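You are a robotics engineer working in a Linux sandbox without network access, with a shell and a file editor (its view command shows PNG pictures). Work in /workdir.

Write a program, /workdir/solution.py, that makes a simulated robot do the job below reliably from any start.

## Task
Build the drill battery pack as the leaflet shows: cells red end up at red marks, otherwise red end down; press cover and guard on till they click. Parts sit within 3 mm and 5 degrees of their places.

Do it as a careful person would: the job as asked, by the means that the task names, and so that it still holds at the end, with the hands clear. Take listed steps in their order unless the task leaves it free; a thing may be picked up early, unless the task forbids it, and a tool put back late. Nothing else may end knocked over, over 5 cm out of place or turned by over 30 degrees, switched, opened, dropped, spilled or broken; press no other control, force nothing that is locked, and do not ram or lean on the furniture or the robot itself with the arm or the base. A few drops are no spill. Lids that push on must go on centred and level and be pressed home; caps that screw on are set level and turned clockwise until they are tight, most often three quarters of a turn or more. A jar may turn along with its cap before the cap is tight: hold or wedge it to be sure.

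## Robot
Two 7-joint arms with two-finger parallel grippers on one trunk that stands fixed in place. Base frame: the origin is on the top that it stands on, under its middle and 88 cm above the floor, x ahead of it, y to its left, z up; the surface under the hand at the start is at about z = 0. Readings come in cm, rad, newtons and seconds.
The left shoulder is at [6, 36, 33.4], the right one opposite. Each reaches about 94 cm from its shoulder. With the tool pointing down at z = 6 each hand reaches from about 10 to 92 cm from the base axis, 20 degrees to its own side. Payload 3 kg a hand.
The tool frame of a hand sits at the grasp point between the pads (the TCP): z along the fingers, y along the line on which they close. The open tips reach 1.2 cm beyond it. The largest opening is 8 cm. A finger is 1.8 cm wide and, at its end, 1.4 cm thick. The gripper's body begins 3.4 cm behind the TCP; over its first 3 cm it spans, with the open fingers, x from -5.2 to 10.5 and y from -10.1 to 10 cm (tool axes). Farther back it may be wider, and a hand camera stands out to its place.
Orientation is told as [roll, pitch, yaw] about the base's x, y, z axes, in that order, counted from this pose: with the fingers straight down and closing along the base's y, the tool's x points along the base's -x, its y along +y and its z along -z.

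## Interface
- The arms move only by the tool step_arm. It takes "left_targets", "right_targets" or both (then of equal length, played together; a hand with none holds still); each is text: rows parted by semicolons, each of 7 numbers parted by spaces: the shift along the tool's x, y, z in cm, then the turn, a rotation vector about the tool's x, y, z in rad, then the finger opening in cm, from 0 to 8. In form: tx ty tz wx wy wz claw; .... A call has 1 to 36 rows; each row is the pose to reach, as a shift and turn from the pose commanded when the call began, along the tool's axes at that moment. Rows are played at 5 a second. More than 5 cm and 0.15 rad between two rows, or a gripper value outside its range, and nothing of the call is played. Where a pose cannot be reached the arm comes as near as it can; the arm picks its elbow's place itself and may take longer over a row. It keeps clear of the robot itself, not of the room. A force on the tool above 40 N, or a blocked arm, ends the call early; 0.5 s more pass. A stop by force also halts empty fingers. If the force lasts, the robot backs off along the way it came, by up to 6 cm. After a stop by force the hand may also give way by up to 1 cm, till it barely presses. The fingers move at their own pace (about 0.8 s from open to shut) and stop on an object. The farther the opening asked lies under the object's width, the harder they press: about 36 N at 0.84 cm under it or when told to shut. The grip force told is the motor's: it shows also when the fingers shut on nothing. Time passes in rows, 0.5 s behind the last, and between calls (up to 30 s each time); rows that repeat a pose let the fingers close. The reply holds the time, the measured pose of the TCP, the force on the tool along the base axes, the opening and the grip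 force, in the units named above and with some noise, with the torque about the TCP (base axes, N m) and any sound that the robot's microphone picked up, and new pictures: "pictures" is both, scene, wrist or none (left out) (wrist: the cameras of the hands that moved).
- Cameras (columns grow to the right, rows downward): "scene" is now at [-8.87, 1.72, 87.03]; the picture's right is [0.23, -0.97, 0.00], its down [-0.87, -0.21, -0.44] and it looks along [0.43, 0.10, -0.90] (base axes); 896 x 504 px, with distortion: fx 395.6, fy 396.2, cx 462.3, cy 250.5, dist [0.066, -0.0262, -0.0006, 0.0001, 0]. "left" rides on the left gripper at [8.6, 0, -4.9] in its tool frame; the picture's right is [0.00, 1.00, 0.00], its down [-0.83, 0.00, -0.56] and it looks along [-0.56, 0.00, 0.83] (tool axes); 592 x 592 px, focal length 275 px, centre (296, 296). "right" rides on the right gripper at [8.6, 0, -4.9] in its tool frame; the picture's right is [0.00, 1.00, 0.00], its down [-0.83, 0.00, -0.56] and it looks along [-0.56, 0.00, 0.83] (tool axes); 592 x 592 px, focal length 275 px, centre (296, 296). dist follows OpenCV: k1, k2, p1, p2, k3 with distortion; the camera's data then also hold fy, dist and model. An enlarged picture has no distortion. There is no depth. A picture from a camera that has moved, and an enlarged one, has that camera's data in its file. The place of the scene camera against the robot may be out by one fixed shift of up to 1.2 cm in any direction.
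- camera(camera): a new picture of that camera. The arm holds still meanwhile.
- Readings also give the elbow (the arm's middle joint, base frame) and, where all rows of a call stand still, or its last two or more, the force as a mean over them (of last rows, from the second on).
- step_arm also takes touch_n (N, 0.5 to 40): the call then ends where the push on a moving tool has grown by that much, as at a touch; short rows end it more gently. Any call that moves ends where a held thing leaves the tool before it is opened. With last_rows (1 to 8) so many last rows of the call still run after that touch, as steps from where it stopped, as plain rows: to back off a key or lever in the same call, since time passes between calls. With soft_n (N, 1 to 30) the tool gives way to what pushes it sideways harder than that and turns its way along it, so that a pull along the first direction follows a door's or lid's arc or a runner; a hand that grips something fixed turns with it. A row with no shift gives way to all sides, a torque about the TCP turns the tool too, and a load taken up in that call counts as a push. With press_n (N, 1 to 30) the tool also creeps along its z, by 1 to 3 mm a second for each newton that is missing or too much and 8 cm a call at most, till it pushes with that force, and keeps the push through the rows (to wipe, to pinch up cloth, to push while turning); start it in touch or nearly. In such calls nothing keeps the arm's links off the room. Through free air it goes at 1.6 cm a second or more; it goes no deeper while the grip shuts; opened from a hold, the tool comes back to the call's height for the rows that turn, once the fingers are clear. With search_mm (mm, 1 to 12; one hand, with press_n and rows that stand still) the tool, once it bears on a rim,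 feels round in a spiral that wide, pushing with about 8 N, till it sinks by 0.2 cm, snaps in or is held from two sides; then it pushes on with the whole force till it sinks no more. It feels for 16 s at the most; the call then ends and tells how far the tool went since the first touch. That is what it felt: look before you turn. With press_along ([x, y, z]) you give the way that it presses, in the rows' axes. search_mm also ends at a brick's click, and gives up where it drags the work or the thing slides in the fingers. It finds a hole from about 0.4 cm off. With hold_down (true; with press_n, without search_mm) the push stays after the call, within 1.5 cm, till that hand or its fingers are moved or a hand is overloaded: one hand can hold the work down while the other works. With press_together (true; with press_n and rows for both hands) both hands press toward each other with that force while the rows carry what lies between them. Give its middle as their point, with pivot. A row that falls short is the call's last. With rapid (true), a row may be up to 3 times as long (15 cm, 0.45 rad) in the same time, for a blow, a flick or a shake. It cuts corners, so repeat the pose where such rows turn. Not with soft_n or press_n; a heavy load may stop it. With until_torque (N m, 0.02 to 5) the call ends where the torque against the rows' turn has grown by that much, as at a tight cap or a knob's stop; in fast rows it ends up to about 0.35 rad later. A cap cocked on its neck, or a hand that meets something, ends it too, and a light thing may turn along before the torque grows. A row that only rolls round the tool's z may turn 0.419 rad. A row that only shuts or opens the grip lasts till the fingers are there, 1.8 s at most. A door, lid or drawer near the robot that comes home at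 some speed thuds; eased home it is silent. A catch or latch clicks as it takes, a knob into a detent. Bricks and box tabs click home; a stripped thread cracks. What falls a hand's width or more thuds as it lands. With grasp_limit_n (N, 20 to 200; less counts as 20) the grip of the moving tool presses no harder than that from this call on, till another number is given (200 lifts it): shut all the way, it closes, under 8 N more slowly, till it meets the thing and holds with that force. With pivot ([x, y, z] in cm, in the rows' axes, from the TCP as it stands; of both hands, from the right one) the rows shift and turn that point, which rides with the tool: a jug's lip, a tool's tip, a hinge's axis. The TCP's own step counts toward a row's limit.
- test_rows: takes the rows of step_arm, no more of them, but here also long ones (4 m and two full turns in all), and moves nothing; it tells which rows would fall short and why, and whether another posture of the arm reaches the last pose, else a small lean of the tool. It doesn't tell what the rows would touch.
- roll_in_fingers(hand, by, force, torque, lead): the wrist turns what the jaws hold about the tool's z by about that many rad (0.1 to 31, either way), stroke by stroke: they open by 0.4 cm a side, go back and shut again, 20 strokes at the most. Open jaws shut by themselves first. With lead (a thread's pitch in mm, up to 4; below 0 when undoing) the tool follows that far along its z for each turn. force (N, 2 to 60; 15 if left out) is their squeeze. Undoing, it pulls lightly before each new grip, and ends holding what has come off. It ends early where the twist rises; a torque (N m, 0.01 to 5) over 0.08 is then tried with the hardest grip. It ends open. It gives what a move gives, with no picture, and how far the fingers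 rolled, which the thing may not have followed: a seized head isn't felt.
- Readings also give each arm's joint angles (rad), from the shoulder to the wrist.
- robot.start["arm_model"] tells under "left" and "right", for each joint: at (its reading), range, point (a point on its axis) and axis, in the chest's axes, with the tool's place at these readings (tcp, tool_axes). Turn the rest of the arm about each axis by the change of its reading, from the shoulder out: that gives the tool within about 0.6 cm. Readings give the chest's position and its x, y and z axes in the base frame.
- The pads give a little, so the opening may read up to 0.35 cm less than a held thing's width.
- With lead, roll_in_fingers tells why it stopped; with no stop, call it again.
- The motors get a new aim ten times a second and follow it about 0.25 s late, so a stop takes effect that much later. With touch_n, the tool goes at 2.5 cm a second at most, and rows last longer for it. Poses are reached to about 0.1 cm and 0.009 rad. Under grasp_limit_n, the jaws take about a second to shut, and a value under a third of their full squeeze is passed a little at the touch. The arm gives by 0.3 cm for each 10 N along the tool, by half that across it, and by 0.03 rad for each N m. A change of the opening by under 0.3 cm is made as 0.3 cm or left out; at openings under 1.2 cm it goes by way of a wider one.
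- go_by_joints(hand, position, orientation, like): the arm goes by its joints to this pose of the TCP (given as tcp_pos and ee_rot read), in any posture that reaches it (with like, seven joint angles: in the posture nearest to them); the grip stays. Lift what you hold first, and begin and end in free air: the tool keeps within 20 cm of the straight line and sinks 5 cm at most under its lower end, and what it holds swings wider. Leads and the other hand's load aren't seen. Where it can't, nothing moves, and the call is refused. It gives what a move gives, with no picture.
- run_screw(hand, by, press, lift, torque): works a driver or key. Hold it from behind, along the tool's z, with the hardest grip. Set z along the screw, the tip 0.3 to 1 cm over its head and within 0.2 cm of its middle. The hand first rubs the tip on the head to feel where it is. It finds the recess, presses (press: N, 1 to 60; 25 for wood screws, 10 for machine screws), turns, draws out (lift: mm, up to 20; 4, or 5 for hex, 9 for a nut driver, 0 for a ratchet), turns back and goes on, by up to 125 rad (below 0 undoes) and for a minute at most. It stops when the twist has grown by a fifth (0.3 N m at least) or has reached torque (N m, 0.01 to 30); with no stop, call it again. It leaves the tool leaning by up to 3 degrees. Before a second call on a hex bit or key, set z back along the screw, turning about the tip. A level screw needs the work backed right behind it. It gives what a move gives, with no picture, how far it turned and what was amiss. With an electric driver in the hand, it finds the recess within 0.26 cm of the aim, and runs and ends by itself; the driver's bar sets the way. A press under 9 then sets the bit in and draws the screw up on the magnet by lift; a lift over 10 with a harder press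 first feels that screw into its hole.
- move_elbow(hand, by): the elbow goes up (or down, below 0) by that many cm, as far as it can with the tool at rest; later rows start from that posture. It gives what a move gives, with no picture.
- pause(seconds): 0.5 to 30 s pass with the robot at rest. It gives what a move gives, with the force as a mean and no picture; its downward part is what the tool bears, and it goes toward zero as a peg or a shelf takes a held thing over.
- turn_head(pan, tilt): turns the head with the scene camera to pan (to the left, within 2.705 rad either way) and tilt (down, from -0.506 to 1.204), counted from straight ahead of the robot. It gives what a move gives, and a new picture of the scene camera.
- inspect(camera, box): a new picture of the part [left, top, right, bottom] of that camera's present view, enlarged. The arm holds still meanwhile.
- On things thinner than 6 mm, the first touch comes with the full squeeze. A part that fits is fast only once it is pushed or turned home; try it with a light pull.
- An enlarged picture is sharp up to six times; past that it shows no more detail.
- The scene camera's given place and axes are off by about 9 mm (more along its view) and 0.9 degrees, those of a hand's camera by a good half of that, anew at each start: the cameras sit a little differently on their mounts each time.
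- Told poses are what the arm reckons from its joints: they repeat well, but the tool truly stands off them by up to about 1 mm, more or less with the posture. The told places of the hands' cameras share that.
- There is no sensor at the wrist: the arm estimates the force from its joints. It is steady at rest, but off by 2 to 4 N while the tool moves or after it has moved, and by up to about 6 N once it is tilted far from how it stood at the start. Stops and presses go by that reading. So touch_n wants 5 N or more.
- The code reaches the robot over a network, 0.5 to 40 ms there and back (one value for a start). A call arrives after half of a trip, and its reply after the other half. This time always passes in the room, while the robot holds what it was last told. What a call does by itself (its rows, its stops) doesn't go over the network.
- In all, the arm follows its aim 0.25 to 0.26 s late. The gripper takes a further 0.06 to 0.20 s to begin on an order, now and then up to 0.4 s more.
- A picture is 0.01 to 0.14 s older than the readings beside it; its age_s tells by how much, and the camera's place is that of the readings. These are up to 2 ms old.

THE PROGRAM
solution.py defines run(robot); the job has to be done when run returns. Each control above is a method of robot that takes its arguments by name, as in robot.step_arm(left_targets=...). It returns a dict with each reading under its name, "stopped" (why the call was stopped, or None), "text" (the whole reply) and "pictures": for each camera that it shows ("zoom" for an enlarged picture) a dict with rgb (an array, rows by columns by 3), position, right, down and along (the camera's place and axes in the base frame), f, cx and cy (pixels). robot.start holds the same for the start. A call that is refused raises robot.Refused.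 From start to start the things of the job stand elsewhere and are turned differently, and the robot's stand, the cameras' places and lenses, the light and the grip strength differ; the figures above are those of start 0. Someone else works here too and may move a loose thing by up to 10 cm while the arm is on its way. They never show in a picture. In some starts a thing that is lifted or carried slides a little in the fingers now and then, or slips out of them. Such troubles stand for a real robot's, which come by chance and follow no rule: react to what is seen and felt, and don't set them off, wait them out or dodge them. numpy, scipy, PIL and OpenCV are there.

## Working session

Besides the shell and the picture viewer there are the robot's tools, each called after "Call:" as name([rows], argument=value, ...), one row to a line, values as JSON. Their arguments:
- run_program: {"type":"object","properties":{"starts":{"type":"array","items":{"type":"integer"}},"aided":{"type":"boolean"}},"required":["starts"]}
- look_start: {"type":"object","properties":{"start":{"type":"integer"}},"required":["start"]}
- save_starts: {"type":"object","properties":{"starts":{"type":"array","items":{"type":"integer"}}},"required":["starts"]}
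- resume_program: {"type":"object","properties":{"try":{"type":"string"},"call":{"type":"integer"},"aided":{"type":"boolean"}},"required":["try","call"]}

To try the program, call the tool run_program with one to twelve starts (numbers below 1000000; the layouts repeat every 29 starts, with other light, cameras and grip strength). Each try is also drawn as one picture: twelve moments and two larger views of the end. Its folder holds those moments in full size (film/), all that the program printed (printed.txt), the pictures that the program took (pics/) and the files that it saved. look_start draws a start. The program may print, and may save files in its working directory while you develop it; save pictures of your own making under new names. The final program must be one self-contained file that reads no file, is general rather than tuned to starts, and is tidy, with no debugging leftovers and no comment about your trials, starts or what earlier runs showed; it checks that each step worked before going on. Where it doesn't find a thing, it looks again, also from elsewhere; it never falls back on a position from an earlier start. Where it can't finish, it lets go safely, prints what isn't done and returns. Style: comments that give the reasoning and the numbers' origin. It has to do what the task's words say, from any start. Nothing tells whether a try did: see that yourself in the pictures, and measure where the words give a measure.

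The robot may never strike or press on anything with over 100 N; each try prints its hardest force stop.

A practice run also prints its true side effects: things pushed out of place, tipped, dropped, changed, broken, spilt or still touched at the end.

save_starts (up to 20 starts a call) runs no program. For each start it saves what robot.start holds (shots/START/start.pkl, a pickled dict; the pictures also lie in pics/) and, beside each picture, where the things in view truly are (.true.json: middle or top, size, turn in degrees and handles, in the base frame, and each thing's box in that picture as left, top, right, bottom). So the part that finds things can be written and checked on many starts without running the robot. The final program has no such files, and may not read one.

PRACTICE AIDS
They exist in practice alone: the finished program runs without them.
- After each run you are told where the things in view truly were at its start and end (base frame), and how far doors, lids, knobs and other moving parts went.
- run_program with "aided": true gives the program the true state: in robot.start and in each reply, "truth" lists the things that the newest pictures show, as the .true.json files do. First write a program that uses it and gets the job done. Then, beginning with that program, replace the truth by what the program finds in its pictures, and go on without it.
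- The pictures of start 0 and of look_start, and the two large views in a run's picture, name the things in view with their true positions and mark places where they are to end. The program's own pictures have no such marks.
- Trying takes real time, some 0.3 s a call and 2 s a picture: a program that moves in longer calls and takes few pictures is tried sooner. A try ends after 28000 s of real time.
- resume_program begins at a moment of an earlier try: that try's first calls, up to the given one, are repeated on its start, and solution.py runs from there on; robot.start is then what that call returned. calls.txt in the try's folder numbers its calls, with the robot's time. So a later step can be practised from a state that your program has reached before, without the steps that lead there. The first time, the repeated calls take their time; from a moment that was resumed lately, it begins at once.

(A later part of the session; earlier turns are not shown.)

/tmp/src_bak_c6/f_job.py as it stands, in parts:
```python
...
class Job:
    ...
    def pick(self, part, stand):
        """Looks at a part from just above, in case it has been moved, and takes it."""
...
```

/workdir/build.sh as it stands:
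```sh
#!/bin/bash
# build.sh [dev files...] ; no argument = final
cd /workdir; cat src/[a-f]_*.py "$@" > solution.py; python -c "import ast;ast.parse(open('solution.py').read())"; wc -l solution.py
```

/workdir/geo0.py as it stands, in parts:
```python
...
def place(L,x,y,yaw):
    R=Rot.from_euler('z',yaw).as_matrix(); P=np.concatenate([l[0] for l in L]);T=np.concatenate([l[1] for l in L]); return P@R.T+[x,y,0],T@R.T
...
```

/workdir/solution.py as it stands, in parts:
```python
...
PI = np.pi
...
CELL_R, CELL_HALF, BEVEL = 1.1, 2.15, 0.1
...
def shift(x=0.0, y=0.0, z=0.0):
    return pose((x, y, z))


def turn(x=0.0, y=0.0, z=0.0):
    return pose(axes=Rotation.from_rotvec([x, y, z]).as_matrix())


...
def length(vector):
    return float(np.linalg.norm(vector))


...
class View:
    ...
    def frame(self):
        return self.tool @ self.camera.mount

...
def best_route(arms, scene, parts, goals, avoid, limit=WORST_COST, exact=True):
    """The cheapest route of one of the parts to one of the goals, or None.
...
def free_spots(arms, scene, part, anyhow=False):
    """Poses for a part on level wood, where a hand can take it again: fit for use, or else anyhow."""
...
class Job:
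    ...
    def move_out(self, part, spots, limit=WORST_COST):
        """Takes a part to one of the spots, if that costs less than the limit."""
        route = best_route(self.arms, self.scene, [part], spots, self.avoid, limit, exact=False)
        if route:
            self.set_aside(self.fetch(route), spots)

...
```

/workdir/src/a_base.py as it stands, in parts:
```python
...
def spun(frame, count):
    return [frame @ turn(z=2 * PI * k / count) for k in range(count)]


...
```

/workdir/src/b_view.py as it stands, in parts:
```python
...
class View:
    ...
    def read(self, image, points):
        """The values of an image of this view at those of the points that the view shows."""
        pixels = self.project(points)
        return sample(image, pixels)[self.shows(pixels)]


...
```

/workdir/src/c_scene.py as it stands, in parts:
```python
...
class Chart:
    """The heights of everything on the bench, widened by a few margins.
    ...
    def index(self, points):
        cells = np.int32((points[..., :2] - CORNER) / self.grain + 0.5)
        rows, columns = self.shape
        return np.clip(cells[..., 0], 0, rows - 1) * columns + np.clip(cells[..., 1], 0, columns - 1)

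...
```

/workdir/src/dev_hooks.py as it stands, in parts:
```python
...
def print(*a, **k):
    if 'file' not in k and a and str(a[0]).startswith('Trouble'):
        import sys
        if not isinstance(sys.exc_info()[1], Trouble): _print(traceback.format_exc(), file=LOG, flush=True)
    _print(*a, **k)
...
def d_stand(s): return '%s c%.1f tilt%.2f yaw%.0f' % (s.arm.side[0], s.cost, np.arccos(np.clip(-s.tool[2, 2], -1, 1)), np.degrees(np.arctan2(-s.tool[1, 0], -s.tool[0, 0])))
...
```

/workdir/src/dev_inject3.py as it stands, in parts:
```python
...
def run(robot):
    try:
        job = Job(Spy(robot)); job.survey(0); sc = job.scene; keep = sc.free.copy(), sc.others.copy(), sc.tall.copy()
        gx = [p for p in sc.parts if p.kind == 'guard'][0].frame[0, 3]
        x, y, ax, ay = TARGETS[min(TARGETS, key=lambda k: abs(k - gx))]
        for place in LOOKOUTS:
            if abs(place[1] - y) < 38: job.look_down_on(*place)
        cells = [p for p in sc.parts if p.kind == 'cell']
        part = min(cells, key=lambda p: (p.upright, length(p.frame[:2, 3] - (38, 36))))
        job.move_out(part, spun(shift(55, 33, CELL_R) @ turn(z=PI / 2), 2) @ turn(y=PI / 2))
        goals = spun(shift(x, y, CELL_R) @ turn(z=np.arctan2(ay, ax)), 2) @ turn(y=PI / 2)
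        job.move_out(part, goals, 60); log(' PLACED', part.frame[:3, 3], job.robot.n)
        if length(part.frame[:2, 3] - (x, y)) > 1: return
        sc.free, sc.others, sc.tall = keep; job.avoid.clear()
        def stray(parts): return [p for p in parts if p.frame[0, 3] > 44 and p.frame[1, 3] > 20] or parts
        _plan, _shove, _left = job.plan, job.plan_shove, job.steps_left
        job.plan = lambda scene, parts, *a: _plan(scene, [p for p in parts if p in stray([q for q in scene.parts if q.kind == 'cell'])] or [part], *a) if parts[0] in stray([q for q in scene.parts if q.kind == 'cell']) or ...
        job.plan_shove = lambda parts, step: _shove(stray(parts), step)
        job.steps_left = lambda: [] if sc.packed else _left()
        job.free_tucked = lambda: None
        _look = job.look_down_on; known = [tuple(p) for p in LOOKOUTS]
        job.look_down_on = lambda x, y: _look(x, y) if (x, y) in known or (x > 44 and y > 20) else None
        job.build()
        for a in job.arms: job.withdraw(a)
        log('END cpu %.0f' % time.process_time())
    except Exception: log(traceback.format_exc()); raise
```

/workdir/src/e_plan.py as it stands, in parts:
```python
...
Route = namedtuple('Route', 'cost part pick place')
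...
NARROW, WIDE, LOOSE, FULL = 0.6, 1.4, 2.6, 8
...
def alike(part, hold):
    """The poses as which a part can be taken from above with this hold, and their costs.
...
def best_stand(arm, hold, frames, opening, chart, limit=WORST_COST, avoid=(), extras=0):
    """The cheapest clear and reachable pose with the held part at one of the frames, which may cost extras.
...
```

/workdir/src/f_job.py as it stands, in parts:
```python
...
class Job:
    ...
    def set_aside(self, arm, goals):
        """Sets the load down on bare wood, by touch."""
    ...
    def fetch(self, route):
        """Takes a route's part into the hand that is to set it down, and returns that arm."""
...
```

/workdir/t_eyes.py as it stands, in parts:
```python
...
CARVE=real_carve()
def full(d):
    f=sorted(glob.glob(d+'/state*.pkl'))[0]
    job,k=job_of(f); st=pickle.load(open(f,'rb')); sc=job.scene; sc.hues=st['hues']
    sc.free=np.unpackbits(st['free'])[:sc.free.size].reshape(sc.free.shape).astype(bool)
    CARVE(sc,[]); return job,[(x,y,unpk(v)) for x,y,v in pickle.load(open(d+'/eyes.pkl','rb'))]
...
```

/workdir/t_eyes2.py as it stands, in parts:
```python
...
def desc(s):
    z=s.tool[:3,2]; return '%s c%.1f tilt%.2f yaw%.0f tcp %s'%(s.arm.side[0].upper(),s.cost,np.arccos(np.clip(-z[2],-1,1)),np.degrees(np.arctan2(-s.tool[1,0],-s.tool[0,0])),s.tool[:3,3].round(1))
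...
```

```bash
cd /workdir && cat t_mc.py t_mc3.py; cat src/dev_hooks.py | head -100
```

```text
# t_mc.py gen | t_mc.py eval part nparts [ids] : cells rolled against the sharp hull
from t_eyes2 import *
import os
DIRS=['runs/048_start351','runs/048_start306','runs/048_start341']
def sharp(d):
    job,E=full(d); sc=job.scene; part,step=last_cell(job); keep=sc.parts; sc.parts=[]; CARVE(sc,[v for x,y,v in E]); sc.parts=keep
    return job,part,step
if __name__=='__main__' and sys.argv[1]=='gen':
    rng=np.random.default_rng(1); cases=[]; ims=[]
    for d in DIRS:
        job,part,step=sharp(d); sc=job.scene; low=copy(sc); low.others=np.float32(9*cv2.erode(np.uint8(~sc.free[4]&(sc.others>0)),np.ones((3,3)))); low.parts=[]; low.packed={}
        P=sc.places; blocked=(low.others>0)|((sc.others>6)&(P[...,0]>48.4)&(P[...,0]<60)&(abs(P[...,1]-sc.case[1,3]+3)<12)); S=skin('cell',.3); S=S[abs(S[:,0])<5]; ch=Chart(sc,[part])
        def at(xy,a): return shift(*xy,CELL_R)@turn(z=a)@turn(x=PI/2)
        def free(fr): return not blocked.flat[ch.index(apply(fr,S))].any()
        im=hm(sc,2); n0=len(cases); far=0
        while len(cases)<n0+16:
            xy=sc.case[:2,3]+(rng.uniform(2,14),rng.uniform(-10,32)); a=rng.uniform(0,2*PI); dd=np.array([np.cos(a),np.sin(a)]); n=0; b=a; N=rng.uniform(100,400); give=rng.uniform(.3,1.2)
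            while n<N:
                for db in (0,.05,-.05,.1,-.1):
                    if free(at(xy+.1*dd,b+db)) and abs(b+db-a)<give: xy=xy+.1*dd; b+=db; break
                else: break
                n+=1
            fr=at(xy,b)
            if n>=N or xy[0]<8 or sc.inside(BOARD,apply(fr,S)).any(): far+=1; continue
            fr=shift(*-dd*rng.uniform(0,.5))@fr; cases.append((d,fr))
            for q in apply(fr,skin('cell',.4)):
                u=(q[:2]-CORNER)/.15; cv2.circle(im,(int((sc.shape[1]-1-u[1])*2),int((sc.shape[0]-1-u[0])*2)),1,(255,0,255),-1)
            u=(fr[:2,3]-CORNER)/.15; cv2.putText(im,str(len(cases)-1),(int((sc.shape[1]-1-u[1])*2),int((sc.shape[0]-1-u[0])*2)+10),0,.9,(0,0,0),2)
        print(d,far); ims.append(cv2.resize(im,None,fx=.58,fy=.58,interpolation=cv2.INTER_AREA))
    pickle.dump(cases,open('tmp/cases.pkl','wb')); cv2.imwrite('tmp/a.png',np.hstack(ims))
elif __name__=='__main__':
    cases=pickle.load(open('tmp/cases.pkl','rb')); ids=[int(a) for a in sys.argv[4:]] or range(len(cases)); cur=None
    for i in list(ids)[int(sys.argv[2])::int(sys.argv[3])]:
        d,fr=cases[i]
        if d!=cur: job,part,step=sharp(d); cur=d
        part.frame=fr; t0=time.time(); route,spots=job.plan(job.scene,[part],step)
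        if route: r='route %.1f %s gap %.1f w %.1f'%(route.cost,desc(route.pick),route.pick.hold.gap,route.pick.hold.width)
        else:
            S=shoves(job.arms,job.scene,part,[]) if os.environ.get('SH') else []; r='no route; shoves '+' '.join('%s%.0f(%.0f,%.0f)'%(s.arm.side[0],s.cost,*m[:2]) for s,m in S)
        print(i,fr[:2,3].round(1),fr[:2,2].round(1),r,'%.0fs'%(time.time()-t0),flush=True)
from t_mc import *
cases=pickle.load(open('tmp/cases.pkl','rb'))
for k in (351,306):
    fr=[f for kd,f in pickle.load(open(f'tmp/st/start{k}/state.pkl','rb'))['parts'] if kd=='cell']; cases.append((f'runs/048_start{k}',max(fr,key=lambda f:f[0,3])))
for i in map(int,[a for a in sys.argv[1:] if a!='-v']):
    d,fr=cases[i]; job,part,step=sharp(d); part.frame=fr; LOGS.clear(); t0=time.time(); C=[]
    fe0=Job.fetch; job.fetch=lambda r:(C.append('%.1f%s %s -> %s'%(r.cost,'E'*(r.pick.hold.width>4),desc(r.pick),desc(r.place))),fe0(job,r))[1]
    sh0=Job.shove; job.shove=lambda *a:(C.append('shove %s'%a[2].round(1)),sh0(job,*a))[1]
    try: job.do(step); r='OK'
    except Trouble as e: r='FAIL'
    print(i,fr[:2,3].round(1),r,C,LOGS[:2],'%.0fs'%(time.time()-t0),flush=True)


# ======== dev hooks
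import pickle, time, traceback
np.set_printoptions(precision=3, suppress=True, linewidth=200)
LOG = open('log.txt', 'w')
_print = print
def print(*a, **k):
    if 'file' not in k and a and str(a[0]).startswith('Trouble'):
        import sys
        if not isinstance(sys.exc_info()[1], Trouble): _print(traceback.format_exc(), file=LOG, flush=True)
    _print(*a, **k)
def log(*a): print(*a, file=LOG, flush=True)
def pk(v): return (dict(rgb=v.raw, f=v.focal, cx=v.centre[0]+.5, cy=v.centre[1]+.5), v.tool, v.opening, v.camera.mount, v.camera.balance)
class Spy:
    def __init__(s, r): s.r, s.n, s.t, s.pics = r, 0, 0, 0
    def __getattr__(s, name):
        a = getattr(s.r, name)
        if name in ('start', 'Refused'): return a
        def f(**k):
            s.n += 1
            try: r = a(**k)
            except s.r.Refused as e:
                s.n -= 1; log('  %s REFUSED %s' % (name, str(e)[:100]), k.get('hand'), np.round(k.get('position', 0), 1), np.round(k.get('orientation', 0), 2), np.round(k.get('like', 0), 1)); raise
            s.t = r.get('time', s.t)
            odd = [l for l in r['text'].split('\n') if not l.startswith(('left_', 'right_', 'time', 'chest', 'head', 'truth', 'left joints allow', 'right joints allow', 'hardest', 'stops so far', 'every row'))]
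            if name in ('step_arm', 'go_by_joints'):
                h = k.get('hand') or ('left' if 'left_targets' in k else 'right')
                log('  #%d %.1f %s %s' % (s.n, s.t, name[:4], h[0]), np.round(r[h+'_tcp_pos'], 2), 'o%.2f' % r[h+'_opening'], 'F', r[h+'_contact_force'], 'q', np.round(r[h+'_joint angles'], 1), {x: y for x, y in k.items() if x.endswith(('_n', '_mm'))} or '', ' | '.join(odd)[:700 if 'press_n' in k else 200])
            elif name == 'test_rows' and odd: log('  #%d' % s.n, name, ' | '.join(odd)[:200])
            elif name != 'test_rows': log('  #%d %s' % (s.n, name))
            return r
        return f
def wrap(cls, name, before=None, after=None):
    old = getattr(cls, name)
    def f(s, *a, **k):
        if before: before(s, *a)
        r = old(s, *a, **k)
        if after: after(s, r, *a)
        return r
    setattr(cls, name, f)
def d_stand(s): return '%s c%.1f tilt%.2f yaw%.0f' % (s.arm.side[0], s.cost, np.arccos(np.clip(-s.tool[2, 2], -1, 1)), np.degrees(np.arctan2(-s.tool[1, 0], -s.tool[0, 0])))
def dump(job):
    st = dict(arms=[dict(mount=a.camera.mount, balance=a.camera.balance, case=a.case, parked=a.parked) for a in job.arms], red_up=job.red_up, hues=job.scene.hues, others=job.scene.others,
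              parts=[(p.kind, p.frame) for p in job.scene.parts], done={k: (p.kind, p.frame) for k, p in job.scene.packed.items()}, free=np.packbits(job.scene.free))
    pickle.dump(st, open('state%03d.pkl' % job.robot.n, 'wb'))
wrap(Job, 'do', lambda s, step: (log('STEP', step, 'after call', s.robot.n, 'cpu %.0f' % time.process_time()), dump(s) if step in ((-2, 1), 'plate', 'cover', 'guard') else 0))
wrap(Job, 'fetch', lambda s, r: log(' route %.1f' % r.cost, r.part.kind, r.part.frame[:3, 3].round(1), r.part.frame[:3, 2].round(2), d_stand(r.pick), 'gap', r.pick.hold.gap, '->', d_stand(r.place)))
wrap(Job, 'shove', lambda s, part, stand, move: log(' SHOVE', part.kind, part.frame[:3, 3], d_stand(stand), stand.tool[:3, 3], stand.tool[:3, 1], move))
wrap(Job, 'set_aside', lambda s, *a: log(' ASIDE'))
wrap(Job, 'confirm', lambda s, *a: LAST.update(share=0, n=0), lambda s, r, arm, part: log('  confirm %.2f (%d)' % (LAST['share'], LAST['n']), LAST['frame'][:3, 3]-s.seats(part.kind)[0][:3, 3]))
wrap(Job, 'press_home', None, lambda s, r, *a: log('  press_home', r))
wrap(Job, 'find_parts', lambda s, views, known: pickle.dump([pk(v) for v in views], open('views%03d.pkl' % s.robot.n, 'wb')), lambda s, r, views, known: log(' found', r, [(p.kind[:2], *p.frame[:2, 3].round(1).tolist(), round(float(p.frame[2, 2]), 2)) for p in s.scene.parts]))
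wrap(Job, 'calibrate', None, lambda s, r, arm, lift: log(' cal', arm.side, arm.case[:3, 3], heading(arm.case), between(pose(CAMERA_PLACE, CAMERA_AXES), arm.camera.mount)))
wrap(Scene, 'refit', None, lambda s, r, view, part: log('  refit %.2f' % r[1], r[0][:3, 3]-part.frame[:3, 3], between(part.frame, r[0])[3:]))
_fit = fit_part
LAST = {}
def fit_part(views, kind, *a, **k):
    r = _fit(views, kind, *a, **k); LAST['share'] = max(LAST.get('share', 0), r[1]); LAST['n'] = LAST.get('n', 0)+1; LAST['view'] = views[-1] if views else None; LAST['frame'] = r[0]; return r
def _held_before(s, viewer, holder): LAST.update(hold=holder.hold.frame, share=0, n=0)
def _held(s, r, viewer, holder):
    log('  held %.2f (%d)' % (LAST['share'], LAST['n']), holder.hold.frame[:3, 3]-LAST['hold'][:3, 3], Rotation.from_matrix(holder.hold.frame[:3, :3]@LAST['hold'][:3, :3].T).as_rotvec())
    if holder.load.kind != 'cell' or LAST['share'] < .75: pickle.dump((pk(LAST['view']), holder.load.kind, holder.tool@holder.hold.frame), open('held%03d.pkl' % s.robot.n, 'wb'))
wrap(Job, 'find_held', _held_before, _held)
wrap(Job, 'lower', None, lambda s, r, arm, tool: log('  lowered %.2f' % r, between(tool, arm.tool)))
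wrap(Arm, 'push', None, lambda s, r, *a: log('  pushed', r, 'part z %.2f' % ((s.tool@(s.hold.frame if s.hold else np.eye(4)))[2, 3]-s.case[2, 3]), s.reply[s.side+'_torque']))
_shown = shown
def _cc(s):
    def shown2(*a):
        r = _shown(*a); LAST['cc'].append(round(float(r), 2)); return r
    LAST['cc'] = []; globals()['shown'] = shown2
def _cc2(s, r): globals()['shown'] = _shown; log('  cells', LAST['cc'], len(r))
wrap(Job, 'check_cells', _cc, _cc2)
_init = Trouble.__init__
def _tr(s, *a): log(' TROUBLE', *a); Exception.__init__(s, *a)
Trouble.__init__ = _tr
STATE = None
def restore(job, st):
    for a, e in zip(job.arms, st['arms']): a.camera.mount, a.camera.balance, a.case, a.parked = e['mount'], e['balance'], e['case'], e['parked']
    sc = job.scene = Scene(job.right.case); job.red_up = st['red_up']; sc.hues, sc.others = st['hues'], st['others']
    sc.free = np.unpackbits(st['free'])[:sc.free.size].reshape(sc.free.shape).astype(bool)
    sc.parts = [Part(*p) for p in st['parts']]; sc.packed = {k: Part(*p) for k, p in st['done'].items()}
_run = run
def run(robot):
    try: _run(Spy(robot))
    except Exception: log(traceback.format_exc()); raise
    log('END cpu %.0f' % time.process_time())

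def resumed(robot, start, state):
    full = pickle.load(open('/workdir/shots/%d/start.pkl' % (start % 29), 'rb'))
    log('start keys', [k for k in full if k not in robot.start], list(robot.start['pictures']))
    for k in full: robot.start.setdefault(k, full[k])
    robot.start['pictures'] = full['pictures']
    job = Job(Spy(robot)); restore(job, pickle.load(open('/workdir/runs/' + state, 'rb')))
    return job
```

```bash
cd /workdir && ./build.sh src/dev_hooks.py >/dev/null; grep -n "solution\|import\|exec" t_eyes2.py t_eyes.py t_dry.py | head -20; cat > t_mc6.py <<'E'
from t_mc import *
T={36.3: (58.7, 38.7, .37, .93), 20.3: (51.1, 51.1, 1, 0), 22.8: (51.9, 23.0, 1, 0), 43.8: (59.2, 39.3, .3, 1)}
for k in map(float,sys.argv[1:]):
    x,y,ax,ay=T[k]; job,E=full('runs/048_start351'); sc=job.scene; keep=sc.parts; sc.parts=[]; CARVE(sc,[v for _,yy,v in E if abs(yy-y)<38]); sc.parts=keep
    part=min([p for p in sc.parts if p.kind=='cell'],key=lambda p:length(p.frame[:2,3]-(38.5,44.8))); f0=shift(46.3,41.4,1.1)@turn(y=PI/2)
    fe0=Job.fetch; job.fetch=lambda r:(print('%.1f%s %s -> %s'%(r.cost,'E'*(r.pick.hold.width>4),desc(r.pick),desc(r.place))),fe0(job,r))[1]
    part.frame=shift(x, y, CELL_R) @ turn(z=np.arctan2(ay, ax)) @ turn(y=PI / 2)
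    t0=time.time(); r=best_route(job.arms,sc,[part],free_spots(job.arms,sc,part,True),[],60,False)
    if not r: print(k,'none'); continue
    print(k,r.cost,r.pick.hold.width,r.pick.hold.gap,desc(r.pick),desc(r.place),(r.place.tool@r.place.hold.frame)[:3,3].round(1),(r.place.tool@r.place.hold.frame)[:3,2].round(2),time.time()-t0)
    mid=r.place.tool@r.place.hold.frame; goal=r.pick.tool@r.pick.hold.frame; part.frame=f0
    try:
        job.move_out(part,[mid,mid@turn(x=PI)]); job.move_out(part,[goal,goal@turn(y=PI)],60)
    except Trouble as e: print('T',e)
    print(k,part.frame[:3,3].round(1),flush=True)
E
(timeout 200 python t_mc6.py 36.3 20.3 & timeout 200 python t_mc6.py 22.8 43.8; wait) 2>&1 | tail -30; cp bak/final_A.py solution.py
```

```text
t_eyes2.py:1:from t_eyes import *
t_eyes.py:1:from t_dry import *
t_eyes.py:4:import re
t_eyes.py:7:    ns=dict(globals()); exec(_src,ns); return ns['Scene'].carve
t_dry.py:2:from t_meet import *
t_dry.py:3:exec(open('/workdir/src/f_job.py').read())
t_dry.py:56:    import builtins
36.3 12.737763492006206 4.3 1.4 L c4.1 tilt0.53 yaw-22 tcp [57.7 39.1  1.6] L c1.3 tilt0.45 yaw-120 tcp [47.3 37.3  1.7] [46.8 36.5  1.1] [ 0.87 -0.5   0.  ] 26.186462879180908
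4.9 L c0.9 tilt0.00 yaw-0 tcp [45.2 41.4  1.4] -> L c4.0 tilt0.00 yaw150 tcp [47.8 35.9  1.5]
36.3 [46.8 36.5  1.1]
22.8 17.578741141684418 4.3 1.4 L c9.0 tilt0.53 yaw-90 tcp [51.9 24.   1.6] L c1.3 tilt0.45 yaw-120 tcp [47.3 37.3  1.7] [46.8 36.5  1.1] [ 0.87 -0.5   0.  ] 35.784183502197266
4.9 L c0.9 tilt0.00 yaw-0 tcp [45.2 41.4  1.4] -> L c4.0 tilt0.00 yaw150 tcp [47.8 35.9  1.5]
22.8 [46.8 36.5  1.1]
20.3 10.512830972842963 4.3 1.4 L c2.9 tilt0.65 yaw-90 tcp [51.1 50.6  1.7] L c0.7 tilt0.65 yaw-120 tcp [22.9 -1.4  2.6] [23.2 -1.   2. ] [ 0.87 -0.5   0.  ] 27.475731372833252
6.8 L c2.3 tilt0.17 yaw1 tcp [44.4 41.5  1.9] -> L c2.1 tilt0.15 yaw-30 tcp [21.6 -0.1  2.8]
10.9E L c1.1 tilt0.57 yaw-120 tcp [23.  -1.4  2.7] -> L c2.9 tilt0.65 yaw-90 tcp [51.1 50.6  1.7]
20.3 [51.1 51.1  1.1]
43.8 12.779008791005968 4.3 1.4 L c4.2 tilt0.53 yaw-17 tcp [58.2 39.6  1.6] L c1.3 tilt0.45 yaw-120 tcp [47.3 37.3  1.7] [46.8 36.5  1.1] [ 0.87 -0.5   0.  ] 31.269373178482056
4.9 L c0.9 tilt0.00 yaw-0 tcp [45.2 41.4  1.4] -> L c4.0 tilt0.00 yaw150 tcp [47.8 35.9  1.5]
43.8 [46.8 36.5  1.1]
```

```bash
cd /workdir && python - <<'E'
s=open('src/dev_inject3.py').read()
old=s[s.index("        job.move_out(part, spun(shift(55"):s.index("        if length(part.frame[:2, 3] - (x, y)) > 1")]
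new='''        f0 = part.frame; part.frame = shift(x, y, CELL_R) @ turn(z=np.arctan2(ay, ax)) @ turn(y=PI / 2)
        spots = [s for s in free_spots(job.arms, sc, part, True) if abs(s[2, 2]) < .1]
        r = best_route(job.arms, sc, [part], spots, [], 60, False)
        hold, arm, goal = r.pick.hold, r.pick.arm, r.pick.tool @ r.pick.hold.frame
        log(' target hold', hold.width, hold.gap, d_stand(r.pick))
        mids = sorted([best_stand(arm, hold, [s], hold.opening, Chart(sc, [part])) for s in spots], key=lambda s: s.cost)
        mids = [s.tool @ hold.frame @ f for s in mids[:6] if s.arm and s.cost < mids[0].cost + 2 for f in (np.eye(4), turn(x=PI))]
        part.frame = f0
        job.move_out(part, mids); log(' MID', part.frame[:3, 3])
        picks = [best_stand(arm, h, next(alike(part, h)), h.opening, Chart(sc), 60) for g in (hold.gap, NARROW) for h in (hold._replace(gap=g), hold._replace(gap=g, frame=hold.frame @ turn(x=PI)))]
        pick = min(picks, key=lambda s: s.cost + 3 * (s.arm is not None and s.hold.gap == NARROW))
        job.set_aside(job.fetch(Route(0, part, pick, pick)), [goal, goal @ turn(x=PI)])
        log(' PLACED', part.frame[:3, 3], job.robot.n)
'''
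open('src/dev_inject4.py','w').write(s.replace(old,new))
E
cat > t_mc6.py <<'E'
from t_mc import *
T={36.3: (58.7, 38.7, .37, .93), 20.3: (51.1, 51.1, 1, 0), 22.8: (51.9, 23.0, 1, 0), 43.8: (59.2, 39.3, .3, 1)}
import textwrap
s=open('src/dev_inject4.py').read(); body=textwrap.dedent(s[s.index("        f0 = part.frame"):s.index("        log(' PLACED'")]); d_stand=desc; log=print
for k in map(float,sys.argv[1:]):
    x,y,ax,ay=T[k]; job,E=full('runs/048_start351'); sc=job.scene; keep=sc.parts; sc.parts=[]; CARVE(sc,[v for _,yy,v in E if abs(yy-y)<38]); sc.parts=keep
    part=min([p for p in sc.parts if p.kind=='cell'],key=lambda p:length(p.frame[:2,3]-(38.5,44.8))); part.frame=shift(46.3,41.4,1.1)@turn(y=PI/2)
    fe0=Job.fetch; job.fetch=lambda r:(print('%.1f%s %s -> %s'%(r.cost,'E'*(r.pick.hold.width>4),desc(r.pick),desc(r.place))),fe0(job,r))[1]
    try: exec(body)
    except Exception as e: print('T',repr(e))
    print(k,part.frame[:3,3].round(1),flush=True)
E
(timeout 300 python t_mc6.py 36.3 20.3 & timeout 300 python t_mc6.py 22.8 43.8; wait) 2>&1 | tail -30
```

```text
 target hold 4.3 1.4 L c4.1 tilt0.53 yaw-22 tcp [57.7 39.1  1.6]
4.9 L c0.9 tilt0.00 yaw-0 tcp [45.2 41.4  1.4] -> L c4.0 tilt0.00 yaw150 tcp [47.8 35.9  1.5]
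 MID [46.806 36.472  1.1  ]
0.0E L c1.8 tilt0.45 yaw-120 tcp [47.3 37.3  1.7] -> L c1.8 tilt0.45 yaw-120 tcp [47.3 37.3  1.7]
36.3 [58.7 38.7  1.1]
 target hold 4.3 1.4 L c9.0 tilt0.53 yaw-90 tcp [51.9 24.   1.6]
4.9 L c0.9 tilt0.00 yaw-0 tcp [45.2 41.4  1.4] -> L c4.0 tilt0.00 yaw150 tcp [47.8 35.9  1.5]
 MID [46.806 36.472  1.1  ]
0.0E L c1.8 tilt0.45 yaw-120 tcp [47.3 37.3  1.7] -> L c1.8 tilt0.45 yaw-120 tcp [47.3 37.3  1.7]
22.8 [51.9 23.   1.1]
 target hold 4.3 1.4 L c4.2 tilt0.53 yaw-17 tcp [58.2 39.6  1.6]
4.9 L c0.9 tilt0.00 yaw-0 tcp [45.2 41.4  1.4] -> L c4.0 tilt0.00 yaw150 tcp [47.8 35.9  1.5]
 MID [46.806 36.472  1.1  ]
0.0E L c1.8 tilt0.45 yaw-120 tcp [47.3 37.3  1.7] -> L c1.8 tilt0.45 yaw-120 tcp [47.3 37.3  1.7]
43.8 [59.2 39.3  1.1]
 target hold 4.3 1.4 L c2.9 tilt0.65 yaw-90 tcp [51.1 50.6  1.7]
6.8 L c2.3 tilt0.17 yaw1 tcp [44.4 41.5  1.9] -> L c2.1 tilt0.15 yaw-30 tcp [21.6 -0.1  2.8]
 MID [23.186 -1.002  2.   ]
0.0E L c1.1 tilt0.57 yaw-120 tcp [23.  -1.4  2.7] -> L c1.1 tilt0.57 yaw-120 tcp [23.  -1.4  2.7]
20.3 [51.1 51.1  1.1]
```

```bash
cd /workdir && ./build.sh src/dev_hooks.py src/dev_inject4.py
```

```text
2237 solution.py
```

Call:
run_program(starts=[12,14,15,9], aided=true)

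```text
start 12: the program ran to its end; ended at 894 s after 334 calls; force stops 0; side effects: none; picture: runs/051_start12/film.png
truly, at the start (base frame, cm): pack cell middle [32.3, 44.8, 3.1], turned -90.0 degrees; pack cell middle [32.3, 39.6, 3.1], turned 90.0 degrees; pack cell middle [28.7, 34.5, 3.1], turned -150.0 degrees; pack cell middle [32.3, 29.2, 3.1], turned -90.0 degrees; pack cell middle [32.3, 24.0, 3.1], turned 90.0 degrees; pack cell middle [46.3, 41.4, 1.1], turned -90.0 degrees; pack cell middle [38.5, 39.6, 3.1], turned -90.0 degrees; pack cell middle [38.5, 34.4, 3.1], turned 90.0 degrees; pack cell middle [38.5, 29.2, 3.1], turned 90.0 degrees; pack cell middle [41.9, 16.5, 3.1], turned -66.0 degrees; link plate middle [19.6, -7.4, 3.2], turned -25.0 degrees; pack cover middle [37.4, -9.2, 4.5], turned -90.0 degrees; contact guard middle [36.3, 18.7, 1.7], turned -110.0 degrees; tire inflator air chuck middle [54.0, 2.0, 14.3], turned -90.0 degrees; tire inflator plug middle [69.7, 15.0, 20.0], turned -90.0 degrees; tire inflator middle [53.8, 10.0, 8.2], turned -90.0 degrees
truly, at the end (base frame, cm): pack cell middle [32.3, 44.8, 3.1], turned -90.0 degrees; pack cell middle [32.3, 39.6, 3.1], turned 90.0 degrees; pack cell middle [28.7, 34.5, 3.1], turned -150.0 degrees; pack cell middle [32.3, 29.2, 3.1], turned -90.0 degrees; pack cell middle [32.3, 24.0, 3.1], turned 90.0 degrees; pack cell middle [29.9, 18.3, 3.5], turned -139.0 degrees; pack cell middle [38.5, 39.6, 3.1], turned -90.0 degrees; pack cell middle [38.5, 34.4, 3.1], turned 90.0 degrees; pack cell middle [38.5, 29.2, 3.1], turned 90.0 degrees; pack cell middle [41.9, 16.5, 3.1], turned -66.0 degrees; link plate middle [19.6, -7.4, 3.2], turned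 -25.0 degrees; pack cover middle [37.4, -9.2, 4.5], turned -90.0 degrees; contact guard middle [36.3, 18.7, 1.7], turned -110.0 degrees; arbor press lever middle [59.9, -37.3, 35.0], turned to -0.0 degrees (shut 0.0, open 110.0); hydraulic press ram middle [57.0, 72.0, 26.8], slid to 0.0 (shut 0.0, open 7.0); bench vise moving jaw middle [34.0, -73.4, 8.7], slid to 0.0 (shut -4.0, open 5.9)
truly, parts that move: tire inflator start button slides from 0 (shut) to 4 (open) mm: -0 at the start, -0 to -0 on the way, -0 at the end; tire inflator pressure dial turns from 0 (shut) to 120 (open) degrees: 0 at the start, 0 to 0 on the way, 0 at the end; arbor press lever turns from 0 (shut) to 110 (open) degrees: -0 at the start, -0 to -0 on the way, -0 at the end; hydraulic press ram slides from 0 (shut) to 70 (open) mm: 0 at the start, 0 to 0 on the way, 0 at the end; bench vise moving jaw slides from -40 (shut) to 59 (open) mm: 0 at the start, 0 to 0 on the way, 0 at the end
Trouble: no hand can take the cell.
Trouble: no hand can take the cell.
Trouble: no hand can take the cell.
Trouble: the cell slipped out of the left hand.

start 14: the program ran to its end; ended at 730 s after 263 calls; force stops 0; side effects: none; picture: runs/051_start14/film.png
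truly, at the start (base frame, cm): pack cell middle [28.7, 49.4, 2.2], turned 60.0 degrees; pack cell middle [32.3, 39.6, 3.1], turned 90.0 degrees; pack cell middle [28.6, 33.6, 3.1], turned 131.0 degrees; pack cell middle [32.3, 29.2, 3.1], turned -90.0 degrees; pack cell middle [32.3, 24.0, 3.1], turned 90.0 degrees; pack cell middle [35.5, 48.9, 2.2], turned -100.0 degrees; pack cell middle [46.2, 42.5, 1.1], turned 88.0 degrees; pack cell middle [38.5, 34.4, 3.1], turned 90.0 degrees; pack cell middle [38.5, 29.2, 3.1], turned 90.0 degrees; pack cell middle [40.4, 18.5, 3.1], turned -55.0 degrees; link plate middle [19.4, -11.0, 3.0], turned -26.0 degrees; pack cover middle [37.4, -9.2, 4.5], turned -90.0 degrees; contact guard middle [20.3, 29.8, 1.6], turned 32.0 degrees; tire inflator air chuck middle [54.0, 2.0, 14.3], turned -90.0 degrees; tire inflator plug middle [69.7, 15.0, 20.0], turned -90.0 degrees; tire inflator middle [53.8, 10.0, 8.2], turned -90.0 degrees
truly, at the end (base frame, cm): pack cell middle [28.7, 49.4, 2.2], turned 60.0 degrees; pack cell middle [32.3, 39.6, 3.1], turned 90.0 degrees; pack cell middle [28.6, 33.6, 3.1], turned 131.0 degrees; pack cell middle [32.3, 29.2, 3.1], turned -90.0 degrees; pack cell middle [29.9, 18.2, 3.5], turned 39.0 degrees; pack cell middle [35.5, 48.9, 2.2], turned -100.0 degrees; pack cell middle [35.6, -30.3, 1.1], turned 121.0 degrees; pack cell middle [38.5, 34.4, 3.1], turned 90.0 degrees; pack cell middle [38.5, 29.2, 3.1], turned 90.0 degrees; pack cell middle [40.4, 18.5, 3.1], turned -55.0 degrees; link plate middle [19.4, -11.0, 3.0], turned -26.0 degrees; pack cover middle [37.4, -9.2, 4.5], turned -90.0 degrees; contact guard middle [20.3, 29.8, 1.6], turned 32.0 degrees; arbor press lever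 middle [59.9, -37.3, 35.0], turned to -0.0 degrees (shut 0.0, open 110.0); hydraulic press ram middle [57.0, 72.0, 26.8], slid to 0.0 (shut 0.0, open 7.0); bench vise moving jaw middle [34.0, -73.4, 8.7], slid to 0.0 (shut -4.0, open 5.9)
truly, parts that move: tire inflator start button slides from 0 (shut) to 4 (open) mm: -0 at the start, -0 to -0 on the way, -0 at the end; hydraulic press ram slides from 0 (shut) to 70 (open) mm: 0 at the start, 0 to 0 on the way, 0 at the end; tire inflator pressure dial turns from 0 (shut) to 120 (open) degrees: 0 at the start, 0 to 0 on the way, 0 at the end; hydraulic press pump lever turns from 0 (shut) to 40 (open) degrees: -0 at the start, -0 to -0 on the way, -0 at the end; spanners drawer slides from 0 (shut) to 352 (open) mm: 0 at the start, 0 to 0 on the way, 0 at the end; arbor press lever turns from 0 (shut) to 110 (open) degrees: -0 at the start, -0 to -0 on the way, -0 at the end; bench vise moving jaw slides from -40 (shut) to 59 (open) mm: 0 at the start, 0 to 0 on the way, 0 at the end
Trouble: the left hand has no clear way.
Trouble: no hand can take the cell.
Trouble: no hand can take the cell.

start 15: the program ran to its end; ended at 864 s after 305 calls; force stops 0; side effects: none; picture: runs/051_start15/film.png
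truly, at the start (base frame, cm): pack cell middle [29.2, 43.8, 3.1], turned 1.0 degrees; pack cell middle [32.3, 39.6, 3.1], turned 90.0 degrees; pack cell middle [32.3, 34.4, 3.1], turned -90.0 degrees; pack cell middle [32.3, 29.2, 3.1], turned -90.0 degrees; pack cell middle [32.3, 24.0, 3.1], turned 90.0 degrees; pack cell middle [46.3, 41.7, 1.1], turned -91.0 degrees; pack cell middle [38.5, 39.6, 3.1], turned -90.0 degrees; pack cell middle [38.5, 34.4, 3.1], turned 90.0 degrees; pack cell middle [38.5, 29.2, 3.1], turned 90.0 degrees; pack cell middle [35.5, 13.6, 3.1], turned 178.0 degrees; link plate middle [21.9, -7.9, 3.2], turned 114.0 degrees; pack cover middle [36.1, -11.3, 4.5], turned -87.0 degrees; contact guard middle [22.8, 27.6, 1.7], turned -75.0 degrees; tire inflator air chuck middle [54.0, 2.0, 14.3], turned -90.0 degrees; tire inflator plug middle [69.7, 15.0, 20.0], turned -90.0 degrees; hydraulic press ram middle [57.0, 72.0, 26.8], slid to 0.0 (shut 0.0, open 7.0)
truly, at the end (base frame, cm): pack cell middle [29.2, 43.8, 3.1], turned 1.0 degrees; pack cell middle [32.3, 39.6, 3.1], turned 90.0 degrees; pack cell middle [32.3, 34.4, 3.1], turned -90.0 degrees; pack cell middle [32.3, 29.2, 3.1], turned -90.0 degrees; pack cell middle [32.3, 24.0, 3.1], turned 90.0 degrees; pack cell middle [30.0, 18.3, 3.5], turned 72.0 degrees; pack cell middle [38.5, 39.6, 3.1], turned -90.0 degrees; pack cell middle [38.5, 34.4, 3.1], turned 90.0 degrees; pack cell middle [38.5, 29.2, 3.1], turned 90.0 degrees; pack cell middle [35.5, 13.6, 3.1], turned 178.0 degrees; link plate middle [21.9, -7.9, 3.2], turned 114.0 degrees; pack cover middle [36.1, -11.3, 4.5], turned -87.0 degrees; contact guard middle [22.8, 27.6, 1.7], turned -75.0 degrees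; arbor press lever middle [59.9, -37.3, 35.0], turned to -0.0 degrees (shut 0.0, open 110.0); hydraulic press ram middle [57.0, 72.0, 26.8], slid to 0.0 (shut 0.0, open 7.0); bench vise moving jaw middle [34.0, -73.4, 8.7], slid to 0.0 (shut -4.0, open 5.9)
truly, parts that move: hydraulic press ram slides from 0 (shut) to 70 (open) mm: 0 at the start, 0 to 0 on the way, 0 at the end; arbor press lever turns from 0 (shut) to 110 (open) degrees: -0 at the start, -0 to -0 on the way, -0 at the end; tire inflator pressure dial turns from 0 (shut) to 120 (open) degrees: 0 at the start, 0 to 0 on the way, 0 at the end; tire inflator start button slides from 0 (shut) to 4 (open) mm: -0 at the start, -0 to -0 on the way, -0 at the end; bench vise moving jaw slides from -40 (shut) to 59 (open) mm: 0 at the start, 0 to 0 on the way, 0 at the end
Trouble: no hand can take the cell.
Trouble: no hand can take the cell.
Trouble: no hand can take the cell.
Trouble: the cell is not where it was.

start 9: the program crashed; ended at 230 s after 121 calls; force stops 0; side effects: wj bp cell6 is still touched; picture: runs/051_start9/film.png
truly, at the start (base frame, cm): pack cell middle [32.3, 44.8, 3.1], turned -90.0 degrees; pack cell middle [32.3, 39.6, 3.1], turned 90.0 degrees; pack cell middle [32.3, 34.4, 3.1], turned -90.0 degrees; pack cell middle [32.3, 29.2, 3.1], turned -90.0 degrees; pack cell middle [32.3, 24.0, 3.1], turned 90.0 degrees; pack cell middle [38.0, 51.5, 1.1], turned 176.0 degrees; pack cell middle [38.5, 39.6, 3.1], turned -90.0 degrees; pack cell middle [38.5, 34.4, 3.1], turned 90.0 degrees; pack cell middle [38.5, 29.2, 3.1], turned 90.0 degrees; pack cell middle [34.9, 18.9, 3.1], turned -26.0 degrees; link plate middle [20.5, -10.9, 3.2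], turned -122.0 degrees; pack cover middle [37.4, -9.2, 4.5], turned -90.0 degrees; contact guard middle [43.8, 39.3, 1.3], turned -91.0 degrees; tire inflator air chuck middle [54.0, 2.0, 14.3], turned -90.0 degrees; ball pressurizer cap middle [65.0, 37.0, 22.8], turned 90.0 degrees; tire inflator middle [53.8, 10.0, 8.2], turned -90.0 degrees
truly, at the end (base frame, cm): pack cell middle [32.3, 44.8, 3.1], turned -90.0 degrees; pack cell middle [32.3, 39.6, 3.1], turned 90.0 degrees; pack cell middle [32.3, 34.4, 3.1], turned -90.0 degrees; pack cell middle [32.3, 29.2, 3.1], turned -90.0 degrees; pack cell middle [32.3, 24.0, 3.1], turned 90.0 degrees; pack cell middle [38.9, 2.8, 39.8], turned 14.0 degrees; pack cell middle [38.5, 39.6, 3.1], turned -90.0 degrees; pack cell middle [38.5, 34.4, 3.1], turned 90.0 degrees; pack cell middle [38.5, 29.2, 3.1], turned 90.0 degrees; pack cell middle [34.9, 18.9, 3.1], turned -26.0 degrees; link plate middle [20.5, -10.9, 3.2], turned -122.0 degrees; pack cover middle [37.4, -9.2, 4.5], turned -90.0 degrees; contact guard middle [43.8, 39.3, 1.3], turned -91.0 degrees; tire inflator air chuck middle [54.0, 2.0, 14.3], turned -90.0 degrees; tire inflator start button middle [47.9, 10.0, 4.8], slid to -0.0 (shut 0.0, open 0.4); tire inflator pressure dial middle [47.2, 15.5, 6.0], turned to 0.0 degrees (shut 0.0, open 120.0)
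truly, parts that move: hydraulic press ram slides from 0 (shut) to 70 (open) mm: 0 at the start, 0 to 0 on the way, 0 at the end; tire inflator start button slides from 0 (shut) to 4 (open) mm: -0 at the start, -0 to -0 on the way, -0 at the end; tire inflator pressure dial turns from 0 (shut) to 120 (open) degrees: 0 at the start, 0 to 0 on the way, 0 at the end; arbor press lever turns from 0 (shut) to 110 (open) degrees: -0 at the start, -0 to -0 on the way, -0 at the end
Traceback (most recent call last):
  File "solution.py", line 2222, in run
    job.set_aside(job.fetch(Route(0, part, pick, pick)), [goal, goal @ turn(x=PI)])
    ~~~~~~~~~~~~~^^^^^^^^^^^^^^^^^^^^^^^^^^^^^^^^^^^^^^^^^^^^^^^^^^^^^^^^^^^^^^^^^^
  File "solution.py", line 2140, in f
    r = old(s, *a, **k)
  File "solution.py", line 1867, in set_aside
    self.bring(stand, 5)
    ~~~~~~~~~~^^^^^^^^^^
  File "solution.py", line 1564, in bring
    self.travel(stand.arm, shift(z=rise) @ stand.tool, stand.joints)
    ~~~~~~~~~~~^^^^^^^^^^^^^^^^^^^^^^^^^^^^^^^^^^^^^^^^^^^^^^^^^^^^^
  File "solution.py", line 1553, in travel
    raise Trouble(f'the {arm.side} hand has no clear way')
<run_path>.Trouble: the left hand has no clear way
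```

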